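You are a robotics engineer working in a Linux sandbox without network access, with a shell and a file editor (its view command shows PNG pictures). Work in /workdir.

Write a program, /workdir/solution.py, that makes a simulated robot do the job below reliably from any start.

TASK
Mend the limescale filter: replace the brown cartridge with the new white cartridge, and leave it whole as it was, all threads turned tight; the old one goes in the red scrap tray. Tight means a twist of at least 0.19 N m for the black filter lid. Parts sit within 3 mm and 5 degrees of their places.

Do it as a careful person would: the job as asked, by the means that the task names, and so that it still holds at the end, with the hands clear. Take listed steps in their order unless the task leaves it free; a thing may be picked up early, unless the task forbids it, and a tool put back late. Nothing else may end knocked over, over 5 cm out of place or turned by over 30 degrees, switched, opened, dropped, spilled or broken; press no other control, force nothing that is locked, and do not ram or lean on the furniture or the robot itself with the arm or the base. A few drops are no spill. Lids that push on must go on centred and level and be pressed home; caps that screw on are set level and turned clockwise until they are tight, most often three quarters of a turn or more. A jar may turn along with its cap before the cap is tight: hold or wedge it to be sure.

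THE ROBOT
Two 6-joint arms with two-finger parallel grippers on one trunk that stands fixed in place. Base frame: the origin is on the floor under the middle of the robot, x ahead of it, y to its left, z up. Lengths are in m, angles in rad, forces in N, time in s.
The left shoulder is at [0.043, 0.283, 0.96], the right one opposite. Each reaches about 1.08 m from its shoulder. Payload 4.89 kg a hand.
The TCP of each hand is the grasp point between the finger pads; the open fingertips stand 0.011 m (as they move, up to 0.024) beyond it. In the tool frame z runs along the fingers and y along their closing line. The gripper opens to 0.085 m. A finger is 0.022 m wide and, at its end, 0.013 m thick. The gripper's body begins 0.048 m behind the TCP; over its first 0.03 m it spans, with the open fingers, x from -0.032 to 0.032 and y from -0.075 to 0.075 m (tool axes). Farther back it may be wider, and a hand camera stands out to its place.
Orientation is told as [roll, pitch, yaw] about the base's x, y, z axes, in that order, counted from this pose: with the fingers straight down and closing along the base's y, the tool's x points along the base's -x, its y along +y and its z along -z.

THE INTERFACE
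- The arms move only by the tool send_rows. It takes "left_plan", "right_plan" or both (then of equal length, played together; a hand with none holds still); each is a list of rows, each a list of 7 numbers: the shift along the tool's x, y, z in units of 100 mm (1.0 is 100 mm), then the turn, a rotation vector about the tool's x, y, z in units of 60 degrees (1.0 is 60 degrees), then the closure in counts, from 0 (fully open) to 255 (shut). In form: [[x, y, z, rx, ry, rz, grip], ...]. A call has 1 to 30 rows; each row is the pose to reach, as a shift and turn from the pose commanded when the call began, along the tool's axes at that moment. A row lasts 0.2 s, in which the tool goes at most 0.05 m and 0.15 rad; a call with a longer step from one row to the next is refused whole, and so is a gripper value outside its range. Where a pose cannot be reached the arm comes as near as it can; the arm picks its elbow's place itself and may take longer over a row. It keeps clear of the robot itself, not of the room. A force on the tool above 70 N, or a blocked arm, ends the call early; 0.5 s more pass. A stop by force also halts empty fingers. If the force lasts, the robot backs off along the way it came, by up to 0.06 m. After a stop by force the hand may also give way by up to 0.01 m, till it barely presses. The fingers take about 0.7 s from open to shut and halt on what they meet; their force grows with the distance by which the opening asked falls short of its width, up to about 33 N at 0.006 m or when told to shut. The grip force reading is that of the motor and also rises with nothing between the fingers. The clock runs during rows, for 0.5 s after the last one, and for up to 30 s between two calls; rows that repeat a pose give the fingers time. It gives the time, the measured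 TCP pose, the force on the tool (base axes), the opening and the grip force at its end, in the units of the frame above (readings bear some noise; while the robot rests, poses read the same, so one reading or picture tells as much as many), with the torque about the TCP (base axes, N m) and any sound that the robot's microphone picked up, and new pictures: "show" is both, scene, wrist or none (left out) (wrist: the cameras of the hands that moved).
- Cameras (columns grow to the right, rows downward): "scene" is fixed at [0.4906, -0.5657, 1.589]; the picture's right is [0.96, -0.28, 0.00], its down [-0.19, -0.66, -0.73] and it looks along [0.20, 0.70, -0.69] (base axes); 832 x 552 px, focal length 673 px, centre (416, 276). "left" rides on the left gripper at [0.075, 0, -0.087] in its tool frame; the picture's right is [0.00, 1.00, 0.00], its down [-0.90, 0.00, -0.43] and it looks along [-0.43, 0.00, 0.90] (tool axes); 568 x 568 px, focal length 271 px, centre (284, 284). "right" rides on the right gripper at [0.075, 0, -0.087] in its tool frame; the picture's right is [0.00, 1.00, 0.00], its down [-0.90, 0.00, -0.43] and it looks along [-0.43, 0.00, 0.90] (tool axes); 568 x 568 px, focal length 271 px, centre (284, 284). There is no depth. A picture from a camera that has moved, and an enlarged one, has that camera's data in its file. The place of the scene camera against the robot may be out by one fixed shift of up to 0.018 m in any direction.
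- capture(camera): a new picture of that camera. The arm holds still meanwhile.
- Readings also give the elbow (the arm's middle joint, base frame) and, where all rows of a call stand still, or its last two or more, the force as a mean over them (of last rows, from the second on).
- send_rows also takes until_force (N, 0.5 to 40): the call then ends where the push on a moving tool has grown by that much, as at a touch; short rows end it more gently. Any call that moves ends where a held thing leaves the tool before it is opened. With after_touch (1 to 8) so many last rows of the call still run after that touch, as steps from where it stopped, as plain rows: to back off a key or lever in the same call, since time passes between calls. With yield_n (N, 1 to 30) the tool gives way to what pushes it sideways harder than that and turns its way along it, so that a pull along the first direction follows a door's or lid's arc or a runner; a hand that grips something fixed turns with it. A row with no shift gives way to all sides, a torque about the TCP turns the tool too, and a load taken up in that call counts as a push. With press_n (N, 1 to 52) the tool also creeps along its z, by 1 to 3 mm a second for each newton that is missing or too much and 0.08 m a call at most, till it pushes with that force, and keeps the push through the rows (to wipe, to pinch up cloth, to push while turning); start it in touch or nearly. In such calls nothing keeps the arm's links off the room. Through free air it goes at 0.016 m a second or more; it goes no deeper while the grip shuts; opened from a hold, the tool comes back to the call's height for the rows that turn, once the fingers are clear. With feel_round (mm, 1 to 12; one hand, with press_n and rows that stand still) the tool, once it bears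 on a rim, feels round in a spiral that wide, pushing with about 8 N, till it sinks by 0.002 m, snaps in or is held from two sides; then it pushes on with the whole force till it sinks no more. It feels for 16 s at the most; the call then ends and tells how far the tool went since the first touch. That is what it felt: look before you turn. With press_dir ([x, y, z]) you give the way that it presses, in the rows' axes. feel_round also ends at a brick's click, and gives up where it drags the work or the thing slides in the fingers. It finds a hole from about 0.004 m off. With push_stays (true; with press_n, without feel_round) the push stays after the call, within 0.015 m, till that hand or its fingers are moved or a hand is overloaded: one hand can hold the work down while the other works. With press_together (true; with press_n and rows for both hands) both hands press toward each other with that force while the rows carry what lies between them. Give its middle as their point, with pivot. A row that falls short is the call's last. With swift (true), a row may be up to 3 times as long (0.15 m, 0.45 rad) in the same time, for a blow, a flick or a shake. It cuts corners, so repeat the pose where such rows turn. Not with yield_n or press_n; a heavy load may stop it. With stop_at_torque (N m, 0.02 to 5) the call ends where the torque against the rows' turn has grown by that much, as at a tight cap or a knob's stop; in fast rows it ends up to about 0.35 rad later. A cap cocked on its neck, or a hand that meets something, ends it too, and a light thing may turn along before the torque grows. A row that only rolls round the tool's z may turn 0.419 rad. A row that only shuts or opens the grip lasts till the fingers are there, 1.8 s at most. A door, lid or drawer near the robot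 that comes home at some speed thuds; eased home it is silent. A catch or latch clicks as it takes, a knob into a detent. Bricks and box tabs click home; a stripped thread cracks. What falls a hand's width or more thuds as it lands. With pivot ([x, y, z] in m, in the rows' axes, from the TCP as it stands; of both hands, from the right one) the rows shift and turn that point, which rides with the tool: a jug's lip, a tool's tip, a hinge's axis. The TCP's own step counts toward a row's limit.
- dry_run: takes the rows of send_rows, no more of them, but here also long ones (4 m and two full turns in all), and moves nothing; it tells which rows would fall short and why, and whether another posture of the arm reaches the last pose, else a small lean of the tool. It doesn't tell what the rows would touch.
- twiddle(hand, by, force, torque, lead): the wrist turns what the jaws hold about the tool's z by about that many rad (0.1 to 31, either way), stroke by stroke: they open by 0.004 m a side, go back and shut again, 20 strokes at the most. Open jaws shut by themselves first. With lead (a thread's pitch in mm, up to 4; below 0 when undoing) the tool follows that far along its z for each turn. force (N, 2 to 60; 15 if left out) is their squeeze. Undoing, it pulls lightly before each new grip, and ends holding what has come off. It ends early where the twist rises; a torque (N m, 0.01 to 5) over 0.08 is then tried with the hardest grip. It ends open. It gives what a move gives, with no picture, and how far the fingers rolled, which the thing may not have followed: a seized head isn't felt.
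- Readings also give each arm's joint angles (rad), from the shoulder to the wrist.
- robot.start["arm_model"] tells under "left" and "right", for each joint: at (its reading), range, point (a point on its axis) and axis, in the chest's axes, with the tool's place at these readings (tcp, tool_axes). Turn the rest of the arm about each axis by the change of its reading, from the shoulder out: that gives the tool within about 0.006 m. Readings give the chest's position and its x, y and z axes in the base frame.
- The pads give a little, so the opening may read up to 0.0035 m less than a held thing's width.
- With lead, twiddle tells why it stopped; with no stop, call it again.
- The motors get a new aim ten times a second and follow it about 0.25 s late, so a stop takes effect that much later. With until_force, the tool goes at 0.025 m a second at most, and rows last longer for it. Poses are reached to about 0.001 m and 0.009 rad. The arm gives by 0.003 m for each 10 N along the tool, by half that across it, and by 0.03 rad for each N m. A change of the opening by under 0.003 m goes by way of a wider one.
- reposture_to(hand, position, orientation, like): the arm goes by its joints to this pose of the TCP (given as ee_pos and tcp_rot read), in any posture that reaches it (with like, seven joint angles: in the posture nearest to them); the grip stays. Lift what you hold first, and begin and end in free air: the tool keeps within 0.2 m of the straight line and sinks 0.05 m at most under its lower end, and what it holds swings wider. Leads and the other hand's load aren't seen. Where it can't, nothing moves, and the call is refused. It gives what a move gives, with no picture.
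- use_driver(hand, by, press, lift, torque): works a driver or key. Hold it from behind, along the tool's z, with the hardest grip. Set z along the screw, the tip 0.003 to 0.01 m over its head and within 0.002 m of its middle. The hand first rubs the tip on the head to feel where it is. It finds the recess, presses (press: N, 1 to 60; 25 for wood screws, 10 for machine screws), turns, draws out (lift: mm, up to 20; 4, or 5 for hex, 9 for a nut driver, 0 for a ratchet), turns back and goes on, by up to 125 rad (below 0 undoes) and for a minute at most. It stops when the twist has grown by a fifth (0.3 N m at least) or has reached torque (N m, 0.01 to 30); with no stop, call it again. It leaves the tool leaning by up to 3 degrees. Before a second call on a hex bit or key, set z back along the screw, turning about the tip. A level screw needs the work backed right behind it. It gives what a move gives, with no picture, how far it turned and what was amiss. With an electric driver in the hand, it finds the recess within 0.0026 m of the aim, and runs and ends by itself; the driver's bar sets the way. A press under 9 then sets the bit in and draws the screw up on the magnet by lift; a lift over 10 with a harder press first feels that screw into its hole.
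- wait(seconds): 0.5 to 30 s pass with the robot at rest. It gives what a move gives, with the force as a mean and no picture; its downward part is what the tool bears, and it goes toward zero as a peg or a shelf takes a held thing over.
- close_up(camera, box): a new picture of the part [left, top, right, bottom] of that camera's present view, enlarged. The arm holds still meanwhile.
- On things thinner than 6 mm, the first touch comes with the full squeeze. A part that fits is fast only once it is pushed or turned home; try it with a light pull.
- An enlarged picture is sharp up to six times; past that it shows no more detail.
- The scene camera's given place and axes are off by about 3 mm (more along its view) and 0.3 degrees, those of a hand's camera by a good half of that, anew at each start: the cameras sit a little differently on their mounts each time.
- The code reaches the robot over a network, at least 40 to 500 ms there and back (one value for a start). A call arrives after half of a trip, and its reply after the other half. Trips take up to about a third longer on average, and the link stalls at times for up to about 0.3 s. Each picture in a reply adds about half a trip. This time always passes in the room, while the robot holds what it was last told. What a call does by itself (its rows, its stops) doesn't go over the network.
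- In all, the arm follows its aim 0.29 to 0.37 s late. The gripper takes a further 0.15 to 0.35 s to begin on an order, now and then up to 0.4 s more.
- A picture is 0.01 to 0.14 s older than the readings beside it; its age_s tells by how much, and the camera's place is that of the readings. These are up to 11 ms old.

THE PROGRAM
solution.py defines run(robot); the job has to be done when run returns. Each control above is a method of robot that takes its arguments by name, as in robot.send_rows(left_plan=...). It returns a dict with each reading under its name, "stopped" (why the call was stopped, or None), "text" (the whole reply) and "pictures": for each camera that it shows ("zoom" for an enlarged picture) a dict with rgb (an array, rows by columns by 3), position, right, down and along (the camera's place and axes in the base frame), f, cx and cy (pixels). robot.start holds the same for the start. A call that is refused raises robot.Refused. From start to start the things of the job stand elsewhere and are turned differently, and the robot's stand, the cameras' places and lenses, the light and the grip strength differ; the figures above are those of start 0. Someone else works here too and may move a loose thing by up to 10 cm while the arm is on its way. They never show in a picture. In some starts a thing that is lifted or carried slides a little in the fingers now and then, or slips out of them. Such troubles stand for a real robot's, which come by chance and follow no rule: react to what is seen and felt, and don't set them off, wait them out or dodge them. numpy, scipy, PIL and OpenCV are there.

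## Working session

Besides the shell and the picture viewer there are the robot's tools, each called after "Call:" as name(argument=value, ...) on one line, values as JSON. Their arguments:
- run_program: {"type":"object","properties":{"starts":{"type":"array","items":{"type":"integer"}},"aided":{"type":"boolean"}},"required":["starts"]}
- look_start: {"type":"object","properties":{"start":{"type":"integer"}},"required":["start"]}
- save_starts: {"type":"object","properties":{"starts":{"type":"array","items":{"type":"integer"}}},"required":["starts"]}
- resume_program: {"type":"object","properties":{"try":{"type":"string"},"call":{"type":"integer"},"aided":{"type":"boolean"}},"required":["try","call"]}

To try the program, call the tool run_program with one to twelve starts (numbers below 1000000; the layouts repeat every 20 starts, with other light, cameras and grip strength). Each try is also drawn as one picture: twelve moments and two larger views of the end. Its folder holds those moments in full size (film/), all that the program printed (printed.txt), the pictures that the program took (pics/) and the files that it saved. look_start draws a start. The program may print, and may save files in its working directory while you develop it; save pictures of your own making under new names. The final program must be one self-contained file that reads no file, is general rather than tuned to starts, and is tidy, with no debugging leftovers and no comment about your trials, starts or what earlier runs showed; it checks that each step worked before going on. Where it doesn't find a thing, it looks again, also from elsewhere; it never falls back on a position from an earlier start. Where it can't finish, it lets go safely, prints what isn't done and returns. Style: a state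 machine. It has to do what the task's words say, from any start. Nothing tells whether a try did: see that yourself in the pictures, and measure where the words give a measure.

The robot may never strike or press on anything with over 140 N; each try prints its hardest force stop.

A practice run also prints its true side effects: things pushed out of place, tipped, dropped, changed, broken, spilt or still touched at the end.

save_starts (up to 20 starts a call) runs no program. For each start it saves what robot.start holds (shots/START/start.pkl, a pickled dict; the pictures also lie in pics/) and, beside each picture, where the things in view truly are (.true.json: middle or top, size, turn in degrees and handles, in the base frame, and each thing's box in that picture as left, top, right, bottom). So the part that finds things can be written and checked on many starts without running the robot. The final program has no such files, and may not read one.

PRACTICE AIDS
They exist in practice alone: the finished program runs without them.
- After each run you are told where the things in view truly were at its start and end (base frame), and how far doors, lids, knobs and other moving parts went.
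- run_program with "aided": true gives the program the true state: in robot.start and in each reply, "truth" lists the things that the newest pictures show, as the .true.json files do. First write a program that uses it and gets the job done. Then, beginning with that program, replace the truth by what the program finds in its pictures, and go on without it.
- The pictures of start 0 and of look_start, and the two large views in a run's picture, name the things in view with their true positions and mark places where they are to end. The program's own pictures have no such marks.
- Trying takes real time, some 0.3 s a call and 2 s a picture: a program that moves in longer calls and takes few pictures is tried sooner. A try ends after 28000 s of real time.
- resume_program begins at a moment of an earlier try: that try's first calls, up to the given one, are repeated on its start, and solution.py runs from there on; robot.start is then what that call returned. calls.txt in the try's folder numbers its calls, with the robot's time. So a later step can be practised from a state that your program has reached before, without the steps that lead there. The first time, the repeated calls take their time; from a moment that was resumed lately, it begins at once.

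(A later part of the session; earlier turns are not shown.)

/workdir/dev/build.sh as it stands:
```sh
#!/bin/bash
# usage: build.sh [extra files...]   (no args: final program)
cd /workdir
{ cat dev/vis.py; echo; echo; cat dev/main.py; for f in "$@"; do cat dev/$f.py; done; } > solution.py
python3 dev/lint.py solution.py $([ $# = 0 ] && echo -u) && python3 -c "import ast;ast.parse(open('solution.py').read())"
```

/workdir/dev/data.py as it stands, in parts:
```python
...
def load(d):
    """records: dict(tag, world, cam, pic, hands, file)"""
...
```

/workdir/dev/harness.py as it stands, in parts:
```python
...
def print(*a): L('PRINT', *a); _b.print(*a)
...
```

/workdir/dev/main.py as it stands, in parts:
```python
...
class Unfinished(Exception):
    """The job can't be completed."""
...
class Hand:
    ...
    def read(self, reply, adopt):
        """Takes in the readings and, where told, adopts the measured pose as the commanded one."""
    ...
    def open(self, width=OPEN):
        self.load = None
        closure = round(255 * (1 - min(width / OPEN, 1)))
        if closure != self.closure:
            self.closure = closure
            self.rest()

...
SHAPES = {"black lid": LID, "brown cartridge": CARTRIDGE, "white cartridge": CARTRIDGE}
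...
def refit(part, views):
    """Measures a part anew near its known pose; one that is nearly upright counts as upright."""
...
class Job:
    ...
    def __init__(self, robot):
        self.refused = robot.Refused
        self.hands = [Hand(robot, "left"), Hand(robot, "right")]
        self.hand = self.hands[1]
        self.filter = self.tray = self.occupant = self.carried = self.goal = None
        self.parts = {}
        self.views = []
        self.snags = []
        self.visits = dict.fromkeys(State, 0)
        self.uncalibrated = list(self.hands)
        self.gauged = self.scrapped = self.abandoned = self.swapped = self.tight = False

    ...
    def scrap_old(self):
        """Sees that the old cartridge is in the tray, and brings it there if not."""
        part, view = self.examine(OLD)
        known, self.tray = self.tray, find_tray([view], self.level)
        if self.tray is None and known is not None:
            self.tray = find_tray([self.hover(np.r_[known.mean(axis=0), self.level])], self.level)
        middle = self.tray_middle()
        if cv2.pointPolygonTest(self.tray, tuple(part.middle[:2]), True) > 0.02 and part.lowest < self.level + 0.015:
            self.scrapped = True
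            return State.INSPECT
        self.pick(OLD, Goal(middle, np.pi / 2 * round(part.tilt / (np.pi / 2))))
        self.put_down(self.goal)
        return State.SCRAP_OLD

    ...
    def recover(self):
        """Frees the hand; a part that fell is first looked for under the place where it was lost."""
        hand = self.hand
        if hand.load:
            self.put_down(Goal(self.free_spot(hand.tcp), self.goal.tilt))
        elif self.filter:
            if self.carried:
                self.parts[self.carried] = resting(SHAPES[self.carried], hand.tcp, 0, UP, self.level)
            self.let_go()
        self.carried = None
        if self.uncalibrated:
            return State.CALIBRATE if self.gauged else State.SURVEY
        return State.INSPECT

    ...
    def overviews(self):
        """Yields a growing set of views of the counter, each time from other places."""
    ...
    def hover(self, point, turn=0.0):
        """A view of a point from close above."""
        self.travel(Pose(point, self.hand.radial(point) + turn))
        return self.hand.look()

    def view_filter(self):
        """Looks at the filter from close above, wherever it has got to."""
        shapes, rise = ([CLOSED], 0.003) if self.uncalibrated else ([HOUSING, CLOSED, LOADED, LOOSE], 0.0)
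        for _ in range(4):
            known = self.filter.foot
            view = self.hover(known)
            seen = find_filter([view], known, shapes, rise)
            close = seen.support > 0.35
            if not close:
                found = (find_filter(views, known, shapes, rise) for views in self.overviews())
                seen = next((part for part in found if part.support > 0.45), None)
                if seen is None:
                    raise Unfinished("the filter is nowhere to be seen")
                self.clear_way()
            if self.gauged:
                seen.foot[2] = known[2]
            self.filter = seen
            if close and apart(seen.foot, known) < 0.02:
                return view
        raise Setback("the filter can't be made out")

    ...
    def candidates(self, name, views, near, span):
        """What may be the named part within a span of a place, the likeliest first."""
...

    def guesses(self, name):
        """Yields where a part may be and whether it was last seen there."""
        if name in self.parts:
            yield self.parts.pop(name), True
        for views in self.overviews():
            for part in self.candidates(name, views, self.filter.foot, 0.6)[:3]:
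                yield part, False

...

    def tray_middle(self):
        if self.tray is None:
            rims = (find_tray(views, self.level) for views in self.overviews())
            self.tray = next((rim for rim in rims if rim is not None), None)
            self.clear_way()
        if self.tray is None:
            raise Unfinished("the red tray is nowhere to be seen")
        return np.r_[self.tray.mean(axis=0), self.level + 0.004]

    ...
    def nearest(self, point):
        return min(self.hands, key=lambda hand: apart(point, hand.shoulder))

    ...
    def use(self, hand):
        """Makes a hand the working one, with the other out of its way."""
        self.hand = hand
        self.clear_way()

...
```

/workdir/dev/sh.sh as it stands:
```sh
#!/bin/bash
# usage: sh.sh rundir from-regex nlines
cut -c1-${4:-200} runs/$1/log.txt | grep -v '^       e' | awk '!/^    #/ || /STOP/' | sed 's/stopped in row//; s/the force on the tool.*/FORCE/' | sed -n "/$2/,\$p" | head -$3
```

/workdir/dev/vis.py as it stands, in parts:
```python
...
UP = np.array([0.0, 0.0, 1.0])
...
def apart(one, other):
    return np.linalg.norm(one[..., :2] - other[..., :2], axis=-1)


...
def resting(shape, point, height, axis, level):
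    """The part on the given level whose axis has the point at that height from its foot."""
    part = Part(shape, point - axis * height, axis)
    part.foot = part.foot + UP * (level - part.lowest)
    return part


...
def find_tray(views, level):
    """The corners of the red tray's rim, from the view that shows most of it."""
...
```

```bash
cd /workdir && dev/sh.sh 013_start49 "INJECT drop brown" 26 260; echo; dev/sh.sh 013_start40 "INJECT drop black" 44 230
```

```text
  INJECT drop brown cartridge row 2 of 18 near [0.7841 0.0672 1.0489]
       T [('brown', [0.882, 0.055, 0.87], -82.0, 104)]
PRINT TAKE_OUT: the part slipped out of the fingers
== RECOVER t179
== INSPECT t184
  view_filter[] -> view empty foot [ 0.7996 -0.0127  0.8401] tilt 0.00 hd 0.00 sup 0.83 ERR [ 0.6 -0.7  0.1] (0.8s)
  find_occupant[view] -> None [] (0.8s)
== SCRAP_OLD t188
  candidates[brown cartridge, [view, view], [0.7476 0.2753 0.8876], 0.17] -> []  (0.0s)
  candidates[brown cartridge, [view, view], [ 0.7996 -0.0127  0.8401], 0.6] -> []  (1.0s)
  candidates[brown cartridge, [view, view, view, view], [ 0.7996 -0.0127  0.8401], 0.6] -> []  (1.7s)
  candidates[brown cartridge, [view, view, view, view, view, view], [ 0.7996 -0.0127  0.8401], 0.6] -> []  (5.0s)
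PRINT SCRAP_OLD: giving up, as the brown cartridge is nowhere to be seen
== RECOVER t228
== INSPECT t228
  view_filter[] -> view empty foot [ 0.7996 -0.0124  0.8401] tilt 0.00 hd 0.00 sup 0.83 ERR [ 0.6 -0.4  0.1] (0.6s)
  find_occupant[view] -> None [] (0.8s)
== INSERT_NEW t240
  examine[white cartridge] -> [cart foot [ 0.7159 -0.3168  0.8476] tilt 0.00 hd 0.00 sup 0.65 ERR [-1.1  0.2  4.1], view]  (0.1s)
  plan[white cartridge, Goal([ 0.7996 -0.0124  0.8651] 0.00 None)] -> [right, Pose([ 0.7159 -0.3168  0.9446] -0.05 0.00)]  (0.2s)
  fit in pick cart foot [ 0.7176 -0.317   0.8454] tilt 0.00 hd 0.00 sup 0.65 ERR [0.6 0.  1.9] moved [ 1.6 -0.2 -2.2]
       T [('white', [0.717, -0.317, 0.892], -168.0, 0)]
       T [('white', [0.717, -0.317, 0.922], -168.0, 0)]
  lift[white cartridge, cart foot [ 0.7167 -0.3169  0.8465] tilt 0.00 hd 0.00 sup 0.65 ERR [ -0.3   0.1 -28. ]] -> True load [-0.0002 -0.      0.0979] (0.0s)
  best_release[Goal([ 0.7996 -0.0124  0.8651] 0.00 None)] -> Pose([ 0.7991 -0.0125  0.963 ] 0.34 0.00)  (0.0s)
  INJECT drop white cartridge row 2 of 18 near [ 0.7365 -0.2416  0.9754]

  INJECT drop black lid row 2 of 12 near [0.7419 0.0948 1.0065]
       T [('black', [0.726, 0.138, 0.865], 160.0, 0)]
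PRINT FIT_LID: the part slipped out of the fingers
== RECOVER t385
== INSPECT t388
  view_filter[] -> view loaded foot [ 0.7821 -0.      0.8401] tilt 0.00 hd 0.00 sup 0.71 ERR [ 0.1 -0.   0.1] (0.6s)
  find_occupant[view] -> white cartridge ['cart foot [0.7825 0.0002 0.8646] tilt 0.00 hd 0.00 sup 0.78 ERR [0.5 0.2 0.1]', 'lid foot [0.7817 0.0001 0.8401] tilt 0.00 hd 0.00 sup 0.00 ERR [  55.7 -137.9    0.1]'] (0.1s)
== FIT_LID t391
  candidates[black lid, [view, view], [0.7817 0.0001 0.8651], 0.17] -> [lid foot [0.7294 0.1079 0.8731] tilt 1.67 hd 1.68 sup 0.62 ERR [ 0.7 -5.3  5.7]]  (3.1s)
  examine[black lid] -> [lid foot [0.73   0.1066 0.8716] tilt 1.60 hd 1.70 sup 0.52 ERR [ 0.9 -6.6  5.7], view]  (3.4s)
  free_spot[[0.7269 0.1314 0.8707]] -> [0.7061 0.476  0.8401]  (0.1s)
  plan[black lid, Goal([0.7061 0.476  0.8401] 0.00 None)] -> [left, Pose([0.7247 0.1485 0.8774] 1.70 -0.80)]  (0.1s)
  fit in pick lid foot [0.7335 0.1042 0.8706] tilt 1.60 hd 1.70 sup 0.19 ERR [ 4.4 -9.   4.8] moved [ 3.6 -2.5 -1. ]
PRINT FIT_LID: the fingers missed the part
== RECOVER t427
== INSPECT t432
  view_filter[] -> view loaded foot [ 0.7819 -0.0004  0.8401] tilt 0.00 hd 0.00 sup 0.71 ERR [-0.1 -0.4  0.1] (0.7s)
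  find_occupant[view] -> white cartridge ['cart foot [ 0.7824 -0.0001  0.8646] tilt 0.00 hd 0.00 sup 0.77 ERR [ 0.4 -0.1  0.1]'] (0.1s)
== FIT_LID t438
  candidates[black lid, [view, view], [0.7269 0.1314 0.8707], 0.17] -> [lid foot [0.7263 0.1383 0.8405] tilt 0.00 hd -2.06 sup 0.72 ERR [0.2 0.3 0.5]]  (3.6s)
  examine[black lid] -> [lid foot [0.7267 0.1384 0.8406] tilt 0.00 hd 0.00 sup 0.75 ERR [0.7 0.4 0.6], view]  (3.9s)
  plan[black lid, Goal([ 0.7819 -0.0004  0.9251] 0.00 None)] -> [left, Pose([0.7267 0.1384 0.8856] -0.21 0.00)]  (0.7s)
  fit in pick lid foot [0.7252 0.1382 0.8412] tilt 0.00 hd 0.00 sup 0.82 ERR [-0.8  0.2  1.2] moved [-1.5 -0.1  0.6]
       T [('black', [0.726, 0.139, 0.865], 159.0, 0)]
       T [('black', [0.726, 0.139, 0.894], 159.0, 0)]
       T [('black', [0.726, 0.139, 0.931], 159.0, 0)]
  lift[black lid, lid foot [0.7259 0.1383 0.8409] tilt 0.00 hd 0.00 sup 0.75 ERR [ -0.1  -0.7 -65.1]] -> True load [ 0.0006 -0.      0.0448] (0.0s)
  best_release[Goal([ 0.7819 -0.0004  0.9251] 0.00 None)] -> Pose([ 0.7825 -0.0006  0.9699] -0.37 0.00)  (0.0s)
       T [('black', [0.782, -0.001, 1.009], 151.0, 0)]
  fit in bring_over_housing body foot [0.7815 0.0005 0.8401] tilt 0.00 hd 0.00 sup 0.46 ERR [-0.5  0.5  0.1] moved [-0.4  0.8  0. ]
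  fit in bring_over_housing lid foot [ 0.7812 -0.0014  0.9838] tilt 0.01 hd 2.22 sup 0.62 ERR [-1.  -0.2 -0.2] moved [-0.6 -0.4 -0.8]
  best_release[Goal([ 0.7819 -0.0004  0.9251] 0.00 None)] -> Pose([ 0.7833 -0.0009  0.9707] -0.37 -0.01)  (0.0s)
       T [('black', [0.783, -0.001, 1.009], 151.0, 0)]
       T [('black', [0.784, 0.0, 0.975], 150.0, 0)]
       T [('black', [0.783, -0.001, 0.975], 150.0, 1)]
       T [('black', [0.782, 0.0, 0.969], 150.0, 1)]
    #190 l t493 n16 g255 [0.7825, -0.0001, 0.9704] [-0.002, 0.01, -0.363] F [0.1, 0.2, 0.2] Mz -0.01 w 0.0531 q [0.679, 0.003]  STOP  11 (left hand): FORCE
       T [('black', [0.782, 0.0, 0.95], 151.0, 0)]
== INSPECT t498
  view_filter[] -> view loose foot [0.7815 0.0001 0.8401] tilt 0.00 hd 0.00 sup 0.79 ERR [-0.5  0.1  0.1] (0.7s)
  find_occupant[view] -> black lid ['cart foot [ 0.7824 -0.0001  0.8646] tilt 0.00 hd 0.00 sup 0.77 ERR [ 0.4 -0.1  0.1]', 'lid foot [0.7812 0.0001 0.9252] tilt 0.00 hd 0.00 sup 0.85 ERR [-0.8  0.1  0.2]'] (0.4s)
== TIGHTEN t500
  view_filter[] -> view loose foot [0.7818 0.0003 0.8401] tilt 0.00 hd 0.00 sup 0.83 ERR [-0.2  0.3  0.1] (0.7s)
  fit in reach_for_lid lid foot [0.7824 0.0003 0.9249] tilt 0.00 hd 0.00 sup 0.78 ERR [ 0.4  0.3 -0.1] moved [ 0.6  0.  -0.3]
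```

View /workdir/runs/013_start49/film.png

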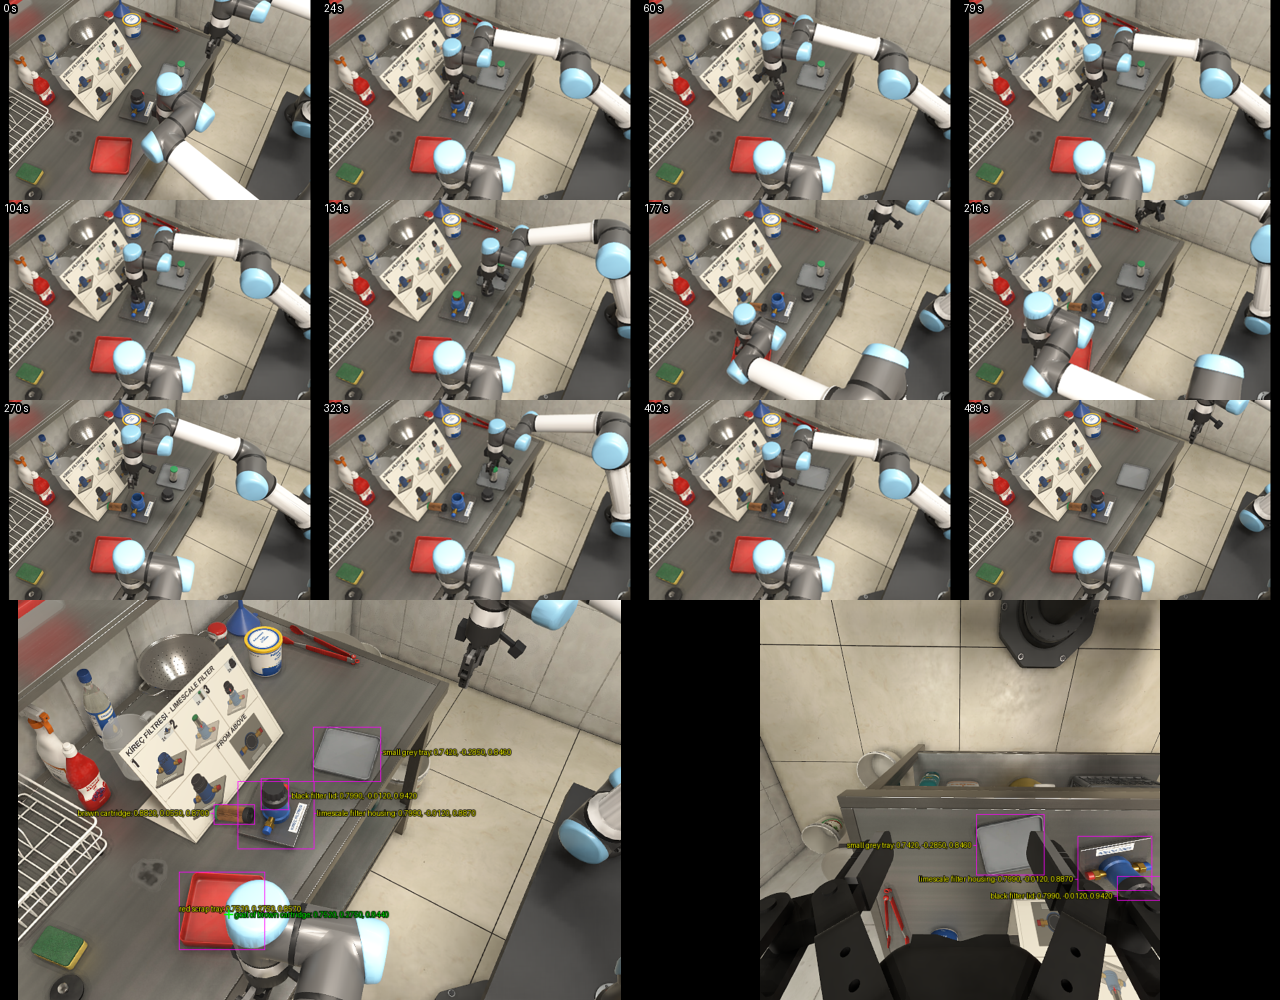

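```bash
cd /workdir && F='grep -v -e view_filter -e find_occupant -e best_release'; dev/sh.sh 013_start41 "INJECT drop white" 40 200 | $F; echo; dev/sh.sh 013_start44 "INJECT drop brown" 48 200 | $F; echo;  dev/sh.sh 013_start44 "== FIT_LID" 18 200 | $F; echo
```

```text
  INJECT drop white cartridge row 10 of 15 near [0.7985 0.0364 1.0584]
       T [('white', [0.721, -0.084, 0.86], -148.0, 90)]
       T [('white', [0.719, -0.084, 0.86], -147.0, 90)]
PRINT INSERT_NEW: the part slipped out of the fingers
== RECOVER t260
== INSPECT t263
== INSERT_NEW t266
  candidates[white cartridge, [view, view], [0.7977 0.0447 0.8877], 0.17] -> [cart foot [ 0.6954 -0.0444  0.8594] tilt 1.55 hd -1.04 sup 0.78 ERR [ 0.5 -1.3  0.6]]  (0.6s)
  examine[white cartridge] -> [cart foot [ 0.6956 -0.0449  0.8591] tilt 1.55 hd -1.04 sup 0.70 ERR [ 0.9 -1.8  0.1], view]  (0.9s)
  free_spot[[ 0.7199 -0.0858  0.8601]] -> [ 0.752  -0.3708  0.8402]  (0.1s)
  plan[white cartridge, Goal([ 0.752  -0.3708  0.8402] 0.00 None)] -> [right, Pose([ 0.7376 -0.1156  0.8676] -1.04 -0.80)]  (0.2s)
    #112 r t295 n17 g72 [0.7373, -0.1159, 0.8717] [-0.002, 0.805, -1.035] F [0.2, 0.6, 2.7] Mz -0.01 w 0.0608 q [1.121, 0.894]  STOP  16 (right hand): FORCE
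PRINT INSERT_NEW: the hand met something on its way down
== RECOVER t295
== INSPECT t301
== INSERT_NEW t306
  examine[white cartridge] -> [cart foot [ 0.6928 -0.0456  0.8639] tilt 1.59 hd -1.02 sup 0.76 ERR [-1.2 -2.   3. ], view]  (0.1s)
  free_spot[[ 0.7178 -0.086   0.863 ]] -> [ 0.752  -0.3709  0.8402]  (0.1s)
  plan[white cartridge, Goal([ 0.752  -0.3709  0.8402] 0.00 None)] -> [right, Pose([ 0.7223 -0.0933  0.8709] -1.02 -0.65)]  (0.2s)
  fit in pick cart foot [ 0.6954 -0.0444  0.8626] tilt 1.59 hd -1.02 sup 0.54 ERR [ 1.3 -0.8  1.6] moved [ 2.6  1.2 -1.4]
       T [('white', [0.717, -0.086, 0.86], -147.0, 90)]
       T [('white', [0.717, -0.086, 0.89], -147.0, 90)]
       T [('white', [0.718, -0.086, 0.896], -147.0, 90)]
  lift[white cartridge, cart foot [ 0.6941 -0.045   0.8632] tilt 1.59 hd -1.02 sup 0.76 ERR [  1.    0.6 -33.7]] -> True load [0.0404 0.     0.0396] (0.0s)
       T [('white', [0.753, -0.371, 0.91], -18.0, 1)]
       T [('white', [0.754, -0.371, 0.906], -18.0, 1)]
    #130 r t342 n16 g255 [0.743, -0.3695, 0.8982] [-0.008, -0.941, -0.118] F [-0.2, 0.7, 0.6] Mz 0.0 w 0.0397 q [2.072, 0.0]  STOP  11 (right hand): FORCE
       T [('white', [0.755, -0.371, 0.888], -18.0, 1)]
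       T [('white', [0.755, -0.371, 0.887], -18.0, 0)]
== INSERT_NEW t347
  examine[white cartridge] -> [cart foot [ 0.7536 -0.371   0.8423] tilt 0.00 hd 0.00 sup 0.62 ERR [-1.4 -0.   2.8], view]  (0.1s)
  plan[white cartridge, Goal([0.8    0.0451 0.8652] 0.00 None)] -> [right, Pose([ 0.7526 -0.3709  0.9393] -0.12 0.10)]  (0.2s)
  fit in pick cart foot [ 0.7548 -0.3709  0.8408] tilt 0.00 hd 0.00 sup 0.58 ERR [-0.2  0.1  1.3] moved [ 1.2  0.1 -1.5]
       T [('white', [0.755, -0.371, 0.888], -18.0, 0)]
       T [('white', [0.755, -0.37, 0.918], -18.0, 0)]

  INJECT drop brown cartridge row 1 of 14 near [ 0.8545 -0.0435  1.0564]
       T [('brown', [0.862, -0.004, 0.886], 13.0, 77)]
PRINT TAKE_OUT: the part slipped out of the fingers
== RECOVER t165
== INSPECT t170
== SCRAP_OLD t174
  candidates[brown cartridge, [view, view], [0.8183 0.1071 0.8876], 0.17] -> [cart foot [ 0.8902 -0.0483  0.87  ] tilt 1.57 hd 2.14 sup 0.50 ERR [  2.4  -4.4 -15.9]]  (2.4s)
  examine[brown cartridge] -> [cart foot [ 0.8908 -0.0474  0.8728] tilt 1.57 hd 2.16 sup 0.46 ERR [  2.6  -3.8 -13.1], view]  (2.7s)
  tray_middle[] -> [0.8261 0.1164 0.8441]  (0.0s)
  plan[brown cartridge, Goal([0.8261 0.1164 0.8441] 1.57 None)] -> [left, Pose([0.8489 0.016  0.8829] -0.99 0.10)]  (0.1s)
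    #75 l t209 n16 g72 [0.8495, 0.0148, 0.893] [0.0, -0.098, -0.986] F [-1.2, -0.2, 1.9] Mz 0.01 w 0.0613 q [0.648, -0.679]  STOP  14 (left hand): FORCE
PRINT SCRAP_OLD: the hand met something on its way down
== RECOVER t209
       T [('brown', [0.862, -0.003, 0.886], 13.0, 77)]
== INSPECT t214
== SCRAP_OLD t218
  examine[brown cartridge] -> [cart foot [ 0.8888 -0.0435  0.8713] tilt 1.40 hd 2.14 sup 0.73 ERR [ 1.8 -0.9 -6.6], view]  (0.1s)
  tray_middle[] -> [0.8345 0.1172 0.8441]  (0.0s)
  plan[brown cartridge, Goal([0.8345 0.1172 0.8441] 1.57 None)] -> [left, Pose([ 0.8613 -0.      0.8896] -1.01 0.20)]  (0.1s)
    #86 l t234 n15 g72 [0.8614, -0.0005, 0.8946] [0.005, -0.201, -1.011] F [0.6, -0.2, 1.5] Mz 0.02 w 0.0616 q [0.686, -0.698]  STOP  14 (left hand): FORCE
PRINT SCRAP_OLD: the hand met something on its way down
== RECOVER t234
       T [('brown', [0.863, -0.003, 0.886], 13.0, 77)]
== INSPECT t239
== SCRAP_OLD t243
  examine[brown cartridge] -> [cart foot [ 0.8879 -0.0431  0.8729] tilt 1.38 hd 2.14 sup 0.77 ERR [-0.  -0.6 -4.2], view]  (0.1s)
  tray_middle[] -> [0.8337 0.1178 0.8441]  (0.0s)
  plan[brown cartridge, Goal([0.8337 0.1178 0.8441] 1.57 None)] -> [left, Pose([0.8479 0.0202 0.8969] -1.01 0.10)]  (0.1s)
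  fit in pick cart foot [ 0.8875 -0.0436  0.8763] tilt 1.38 hd 2.14 sup 0.73 ERR [-0.5 -1.2 -0.8] moved [-0.4 -0.5  3.5]
       T [('brown', [0.863, -0.003, 0.886], 11.0, 76), ('red s', [0.826, 0.12, 0.857], -100.0, 0)]
       T [('brown', [0.862, -0.003, 0.916], 11.0, 76)]
       T [('brown', [0.862, -0.004, 0.993], 11.0, 76)]
  lift[brown cartridge, cart foot [ 0.8877 -0.0433  0.8746] tilt 1.38 hd 2.14 sup 0.77 ERR [   0.8    0.1 -109.5]] -> True load [-0.0726 -0.      0.0301] (0.0s)
       T [('brown', [0.833, 0.118, 0.923], 73.0, 87)]
       T [('brown', [0.832, 0.118, 0.889], 73.0, 87)]
    #104 l t277 n16 g255 [0.8035, 0.1243, 0.8688] [0.0, -0.295, -0.211] F [-0.2, -0.3, 1.3] Mz 0.03 w 0.0404 q [1.37, 0.0]  STOP  13 (left hand): FORCE
       T [('brown', [0.833, 0.118, 0.865], 77.0, 90)]
       T [('brown', [0.832, 0.115, 0.865], 78.0, 90)]
== SCRAP_OLD t283
  examine[brown cartridge] -> [cart foot [0.879  0.105  0.8651] tilt 1.68 hd 2.93 sup 0.95 ERR [ 0.8 -0.2 -5.1], view]  (0.1s)
  tray_middle[] -> [0.8258 0.12   0.8441]  (0.0s)

== FIT_LID t449
  candidates[black lid, [view, view], [ 0.7522 -0.1782  0.8651], 0.17] -> [lid foot [ 0.7759 -0.1672  0.8398] tilt 0.02 hd 2.67 sup 0.89 ERR [ 0.5  0.  -0.2]]  (3.4s)
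  examine[black lid] -> [lid foot [ 0.7752 -0.1672  0.8398] tilt 0.00 hd 0.00 sup 0.87 ERR [ 0.2 -0.2 -0.2], view]  (3.7s)
  plan[black lid, Goal([ 0.8734 -0.1031  0.9251] 0.00 None)] -> [right, Pose([ 0.7742 -0.1673  0.8848] 0.16 0.10)]  (0.4s)
       T [('black', [0.725, -0.16, 0.865], -169.0, 0)]
  fit in pick lid foot [ 0.7746 -0.166   0.8406] tilt 0.00 hd 0.00 sup 0.08 ERR [49.6 -6.   0.6] moved [-0.6  1.1  0.8]
PRINT FIT_LID: the black lid has moved
== RECOVER t482
== INSPECT t486
== FIT_LID t489
  candidates[black lid, [view, view], [ 0.7752 -0.1672  0.8648], 0.17] -> [lid foot [ 0.7249 -0.1599  0.8388] tilt 0.01 hd -2.83 sup 0.90 ERR [-0.4  0.  -1.2]]  (2.9s)
  examine[black lid] -> [lid foot [ 0.7248 -0.1602  0.839 ] tilt 0.00 hd 0.00 sup 0.93 ERR [-0.2 -0.2 -1. ], view]  (3.3s)
  plan[black lid, Goal([ 0.8735 -0.103   0.9251] 0.00 None)] -> [right, Pose([ 0.7238 -0.1604  0.884 ] 0.18 0.10)]  (0.7s)
  fit in pick lid foot [ 0.7241 -0.1597  0.8404] tilt 0.00 hd 0.00 sup 0.86 ERR [-0.9  0.3  0.4] moved [-0.7  0.6  1.4]
       T [('black', [0.725, -0.161, 0.865], -169.0, 0)]
       T [('black', [0.726, -0.16, 0.894], -169.0, 0)]
```

```bash
cd /workdir && F='grep -v -e view_filter -e find_occupant -e best_release'; dev/sh.sh 013_start48 "== FIT_LID" 40 200 | $F; echo; dev/sh.sh 013_start52 "== FIT_LID" 44 200 | $F; echo
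```

```text
== FIT_LID t520
  candidates[black lid, [view, view], [ 0.8331 -0.3101  0.865 ], 0.17] -> [lid foot [ 0.6839 -0.2682  0.872 ] tilt 1.71 hd -0.71 sup 0.47 ERR [ 11.8 -21.3  -2.5]]  (3.0s)
  examine[black lid] -> [lid foot [ 0.6852 -0.271   0.8743] tilt 1.71 hd -0.69 sup 0.28 ERR [ 13.3 -23.8  -0. ], view]  (3.3s)
  free_spot[[ 0.7043 -0.2868  0.871 ]] -> [ 0.821  -0.3163  0.84  ]  (0.1s)
  plan[black lid, Goal([ 0.821  -0.3163  0.84  ] 0.00 None)] -> [right, Pose([ 0.7179 -0.2981  0.8759] -0.69 -0.90)]  (0.1s)
  fit in pick lid foot [ 0.6777 -0.2742  0.874 ] tilt 1.71 hd -0.69 sup 0.34 ERR [  5.8 -27.   -0.3] moved [-7.4 -3.2 -0.3]
PRINT FIT_LID: the black lid has moved
== RECOVER t556
== INSPECT t562
== FIT_LID t567
  candidates[black lid, [view, view], [ 0.7043 -0.2868  0.871 ], 0.17] -> [lid foot [ 0.6695 -0.2764  0.8757] tilt 1.77 hd 0.59 sup 0.91 ERR [-1.2  0.2 -0.3], lid foot [ 0.69   -0.2649  0.8908] tilt 3
  examine[black lid] -> [lid foot [ 0.6696 -0.2762  0.8759] tilt 1.78 hd 0.58 sup 0.92 ERR [-0.9  0.1 -0.2], view]  (3.3s)
  free_spot[[ 0.6901 -0.2629  0.8708]] -> [ 0.8168 -0.3121  0.84  ]  (0.1s)
  plan[black lid, Goal([ 0.8168 -0.3121  0.84  ] 0.00 None)] -> [right, Pose([ 0.7049 -0.2532  0.875 ] 0.58 -0.90)]  (0.0s)
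  fit in pick lid foot [ 0.6704 -0.2761  0.8772] tilt 1.78 hd 0.58 sup 0.93 ERR [-0.1  0.3  1.1] moved [0.8 0.1 1.2]
       T [('black', [0.69, -0.263, 0.871], 125.0, 101)]
       T [('black', [0.691, -0.265, 0.9], 125.0, 101)]
  lift[black lid, lid foot [ 0.67   -0.2761  0.8765] tilt 1.78 hd 0.58 sup 0.92 ERR [ -0.5   2.2 -28.5]] -> True load [ 0.0267 -0.      0.0322] (0.0s)
       T [('black', [0.818, -0.312, 0.889], 77.0, 1)]
       T [('black', [0.817, -0.312, 0.884], 78.0, 1)]
    #207 r t623 n16 g255 [0.8102, -0.3113, 0.8866] [0.0, -0.878, -0.031] F [0.0, 0.6, 1.7] Mz 0.04 w 0.053 q [1.84, -0.002]  STOP  10 (right hand): FORCE
       T [('black', [0.819, -0.311, 0.87], 78.0, 1)]
       T [('black', [0.818, -0.312, 0.869], 78.0, 0)]
== FIT_LID t630
  examine[black lid] -> [lid foot [ 0.8162 -0.3111  0.8462] tilt 0.00 hd 0.00 sup 0.90 ERR [-1.8  0.9  2.2], view]  (0.1s)
  plan[black lid, Goal([ 0.8328 -0.0361  0.925 ] 0.00 None)] -> [right, Pose([ 0.8152 -0.311   0.8911] -0.03 0.10)]  (0.3s)
  fit in pick lid foot [ 0.8155 -0.3118  0.8453] tilt 0.00 hd 0.00 sup 0.83 ERR [-2.5  0.2  1.3] moved [-0.7 -0.7 -0.8]
       T [('black', [0.818, -0.311, 0.869], 77.0, 0)]
       T [('black', [0.817, -0.311, 0.899], 77.0, 0)]
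  lift[black lid, lid foot [ 0.8158 -0.3114  0.8457] tilt 0.00 hd 0.00 sup 0.90 ERR [ -1.2  -0.4 -28.3]] -> True load [ 0.0038 -0.      0.045 ] (0.0s)
       T [('black', [0.835, -0.036, 1.01], 97.0, 0)]
  fit in bring_over_housing body foot [ 0.8327 -0.0369  0.84  ] tilt 0.00 hd 0.00 sup 0.59 ERR [-0.3  0.1  0. ] moved [-0.2 -0.8  0. ]
  fit in bring_over_housing lid foot [ 0.8345 -0.0353  0.9844] tilt 0.03 hd 3.12 sup 0.59 ERR [-1.1  0.7 -0.6] moved [ 1.2  0.8 -2.5]
       T [('black', [0.834, -0.036, 1.011], 97.0, 1)]
       T [('black', [0.833, -0.035, 0.976], 97.0, 1)]

== FIT_LID t422
  candidates[black lid, [view, view], [ 0.7313 -0.3839  0.8651], 0.17] -> []  (3.1s)
  candidates[black lid, [view, view], [ 0.715  -0.0635  0.8401], 0.6] -> [lid foot [ 0.6988 -0.1758  0.8894] tilt 2.87 hd 1.55 sup 0.63 ERR [-1.   1.8 -7.7], lid foot [0.9022 0.4931 0.8841] tilt 2.02 
  candidates[black lid, [view, view], [ 0.699  -0.1692  0.8653], 0.17] -> [lid foot [ 0.6994 -0.1796  0.894 ] tilt 2.87 hd 1.52 sup 0.77 ERR [-0.2 -1.8 -3.1]]  (3.3s)
  examine[black lid] -> [lid foot [ 0.6994 -0.1803  0.8953] tilt 2.80 hd 1.56 sup 0.76 ERR [-0.5 -0.9 -1.3], view]  (10.2s)
  free_spot[[ 0.6995 -0.1719  0.8717]] -> [ 0.731  -0.3835  0.8401]  (0.1s)
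  plan[black lid, Goal([ 0.731  -0.3835  0.8401] 1.81 None)] -> [right, Pose([ 0.6995 -0.1709  0.8901] 1.56 -0.45)]  (0.1s)
    #170 r t484 n15 g0 [0.6997, -0.1705, 0.8953] [0.0, 0.44, 1.56] F [-0.8, -0.1, 0.6] Mz 0.01 w 0.0849 q [1.332, -1.21]  STOP  14 (right hand): FORCE
       T [('white', [0.715, -0.063, 0.913], 27.0, 1)]
PRINT FIT_LID: the hand met something on its way down
== RECOVER t484
       T [('white', [0.715, -0.063, 0.912], 27.0, 0)]
== INSPECT t487
== FIT_LID t492
  examine[black lid] -> [lid foot [ 0.6982 -0.1803  0.8973] tilt 2.77 hd 1.44 sup 0.85 ERR [-0.6 -0.3  0.9], view]  (0.1s)
  free_spot[[ 0.6994 -0.1713  0.8739]] -> [ 0.7313 -0.3874  0.8401]  (0.1s)
  plan[black lid, Goal([ 0.7313 -0.3874  0.8401] 1.81 None)] -> [right, Pose([ 0.6995 -0.1706  0.8923] 1.44 -0.45)]  (0.1s)
       T [('white', [0.715, -0.063, 0.913], 27.0, 1)]
  fit in pick lid foot [ 0.6993 -0.1804  0.8968] tilt 2.77 hd 1.44 sup 0.77 ERR [ 0.5 -0.4  0.5] moved [ 1.1 -0.1 -0.4]
       T [('white', [0.714, -0.063, 0.912], 27.0, 0), ('black', [0.701, -0.17, 0.903], -126.0, 160)]
       T [('black', [0.7, -0.17, 1.001], -127.0, 160)]
  lift[black lid, lid foot [ 0.6987 -0.1803  0.897 ] tilt 2.77 hd 1.44 sup 0.85 ERR [  -0.1   -1.4 -127.3]] -> True load [ 0.0102 -0.     -0.0005] (0.0s)
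       T [('black', [0.732, -0.388, 0.903], 106.0, 104)]
       T [('black', [0.731, -0.388, 0.89], 106.0, 104)]
    #185 r t528 n16 g255 [0.7162, -0.3854, 0.8865] [-0.002, -0.531, -0.15] F [-0.2, 0.4, 0.2] Mz -0.03 w 0.0659 q [1.998, -0.002]  STOP  10 (right hand): FORCE
       T [('black', [0.732, -0.388, 0.876], 105.0, 103)]
       T [('black', [0.73, -0.388, 0.875], 103.0, 102)]
== FIT_LID t533
  examine[black lid] -> [lid foot [ 0.7053 -0.3843  0.8817] tilt 1.79 hd -0.15 sup 0.92 ERR [-0.6  0.1  1.2], view]  (0.1s)
  free_spot[[ 0.7294 -0.3879  0.8762]] -> [ 0.7073 -0.5354  0.8401]  (0.1s)
  plan[black lid, Goal([ 0.7073 -0.5354  0.8401] 0.00 None)] -> None  (0.0s)
  plan[black lid, Goal([ 0.7073 -0.5354  0.8401] 1.81 -2.3)] -> [right, Pose([ 0.739  -0.3893  0.8839] -0.15 0.00)]  (0.0s)
  fit in pick lid foot [ 0.7066 -0.3849  0.8808] tilt 1.79 hd -0.15 sup 0.93 ERR [ 0.7 -0.5  0.3] moved [ 1.3 -0.6 -0.9]
       T [('black', [0.729, -0.388, 0.875], 103.0, 102)]
       T [('black', [0.729, -0.388, 0.905], 103.0, 102)]
  lift[black lid, lid foot [ 0.706  -0.3846  0.8813] tilt 1.79 hd -0.15 sup 0.92 ERR [  1.1  -0.2 -29.3]] -> True load [0.0338 0.     0.0022] (0.0s)
       T [('black', [0.707, -0.535, 0.903], -41.0, 102)]
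       T [('black', [0.707, -0.536, 0.891], -41.0, 102)]
    #199 r t568 n16 g255 [0.6977, -0.5399, 0.8795] [0.003, 0.01, -2.681] F [-0.3, -0.5, 0.8] Mz -0.02 w 0.0539 q [1.646, 2.285]  STOP  11 (right hand): FORCE
       T [('black', [0.707, -0.536, 0.871], -41.0, 102)]
```

```bash
cd /workdir && python3 - <<'EOF'
m=open('dev/main.py').read()
def rep(a,b):
    global m
    assert m.count(a)==1,(m.count(a),a)
    m=m.replace(a,b)
i=m.index("    def guesses(self, name):"); j=m.index("    def tray_middle(self):")
m=m[:i]+'''    def likely_places(self, name):
        """Yields where a part was last, what looks like it from afar, and the places that the filter hides."""
        if name in self.last_seen:
            yield self.last_seen.pop(name)
        for views in self.overviews():
            yield from (part.middle for part in self.candidates(name, views, self.filter.foot, 0.6)[:3])
        yield from (self.filter.foot + [0.03, side, 0.0] for side in (0.12, -0.12))

    def search(self, name):
        """Closes in on a part by pairs of views; gives it with the view from straight above."""
        for place in self.likely_places(name):
            for _ in range(3):
                views = [self.hover(place), self.hover(place, 1.8)]
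                found = self.candidates(name, views, place, 0.17)
                if not found:
                    break
                if apart(found[0].middle, place) < 0.05:
                    return refit(found[0], views), views[0]
                place = found[0].middle
        raise Unfinished(f"the {name} is nowhere to be seen")

    def examine(self, name):
        """Measures a loose part from close above, and searches for it if it isn't where it was."""
        part = self.parts.pop(name, None)
        if part:
            self.last_seen[name] = part.middle
            view = self.hover(part.middle)
            part = refit(part, [view])
        if not part or part.support < 0.55:
            part, view = self.search(name)
        self.parts[name] = part
        return part, view

'''+m[j:]
rep('''        """A view of a point from close above."""
''','''        """A view of a point from close above, by the other hand if it is too far for the working one."""
        self.use(self.hand if apart(point, self.hand.shoulder) < 0.93 else self.nearest(point))
''')
rep('''                self.parts[self.carried] = resting(SHAPES[self.carried], hand.tcp, 0, UP, self.level)
''','''                self.last_seen[self.carried] = hand.tcp * [1, 1, 0] + UP * self.level
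''')
rep('''        self.parts = {}
        self.views = []
''','''        self.parts = {}
        self.last_seen = {}
        self.views = []
''')
open('dev/main.py','w').write(m)
EOF
grep -n "self.use(\|clear_way" dev/main.py; python3 - <<'EOF'
import json,glob,numpy as np,pickle
for s in range(20):
    for f in glob.glob(f'/workdir/shots/{s}/start.pkl'):
        d=pickle.load(open(f,'rb'))
        t=json.load(open(glob.glob(f'/workdir/shots/{s}/pics/*scene*.true.json')[0]))
        t=t if isinstance(t,list) else t.get('things',t)
        h=[x for x in t if 'housing' in x['name']]
        if h:
            c=np.array(h[0].get('centre',h[0].get('middle')))
            print(s,c,[round(float(np.linalg.norm((np.add(d['chest position'],d['arm_model'][k]['point'][0])-c)[:2])),3) for k in('left','right')])
EOF
```

```text
387:        self.use(self.nearest(self.filter.foot))
401:        self.use(max(self.uncalibrated, key=lambda hand: apart(self.filter.foot, hand.shoulder)))
416:        self.use(self.hand)
537:        self.use(self.hand if apart(point, self.hand.shoulder) < 0.93 else self.nearest(point))
554:                self.clear_way()
632:            self.clear_way()
698:    def clear_way(self):
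706:        self.clear_way()
744:            self.use(hand)
773:        self.use(hand)
0 [0.782 0.    0.887] [0.835, 0.835]
1 [0.8   0.045 0.887] [0.83, 0.874]
2 [ 0.813 -0.061  0.887] [0.894, 0.834]
3 [ 0.779 -0.057  0.887] [0.863, 0.805]
4 [ 0.873 -0.103  0.887] [0.967, 0.873]
5 [ 0.807 -0.045  0.887] [0.88, 0.836]
6 [ 0.751 -0.005  0.887] [0.811, 0.806]
7 [0.745 0.019 0.887] [0.794, 0.813]
8 [ 0.833 -0.037  0.887] [0.898, 0.863]
9 [ 0.799 -0.012  0.887] [0.856, 0.844]
10 [ 0.79  -0.07   0.887] [0.879, 0.809]
11 [ 0.752 -0.087  0.887] [0.858, 0.768]
12 [ 0.714 -0.064  0.887] [0.814, 0.745]
13 [ 0.817 -0.063  0.887] [0.898, 0.837]
14 [ 0.816 -0.092  0.887] [0.913, 0.824]
15 [ 0.75  -0.029  0.887] [0.823, 0.793]
16 [0.784 0.005 0.887] [0.834, 0.84]
17 [0.747 0.024 0.887] [0.793, 0.818]
18 [0.823 0.053 0.887] [0.847, 0.898]
19 [ 0.841 -0.059  0.887] [0.916, 0.861]
```

```bash
cd /workdir && python3 - <<'EOF'
m=open('dev/main.py').read()
def rep(a,b):
    global m
    assert m.count(a)==1,(m.count(a),a)
    m=m.replace(a,b)
rep('''        """A view of a point from close above, by the other hand if it is too far for the working one."""
        self.use(self.hand if apart(point, self.hand.shoulder) < 0.93 else self.nearest(point))
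''','''        """A view of a point from close above."""
''')
rep('''    def view_filter(self):
''','''    def look_down(self, point):
        """Hovers over a point, with the other hand if it is too far for the working one."""
        self.use(self.hand if apart(point, self.hand.shoulder) < 0.93 else self.nearest(point))
        return self.hover(point)

    def view_filter(self):
''')
rep("views = [self.hover(place), self.hover(place, 1.8)]","views = [self.look_down(place), self.hover(place, 1.8)]")
rep("view = self.hover(part.middle)","view = self.look_down(part.middle)")
rep("find_tray([self.hover(np.r_[known","find_tray([self.look_down(np.r_[known")
open('dev/main.py','w').write(m)
EOF
dev/build.sh harness
```

```text
lint done
```

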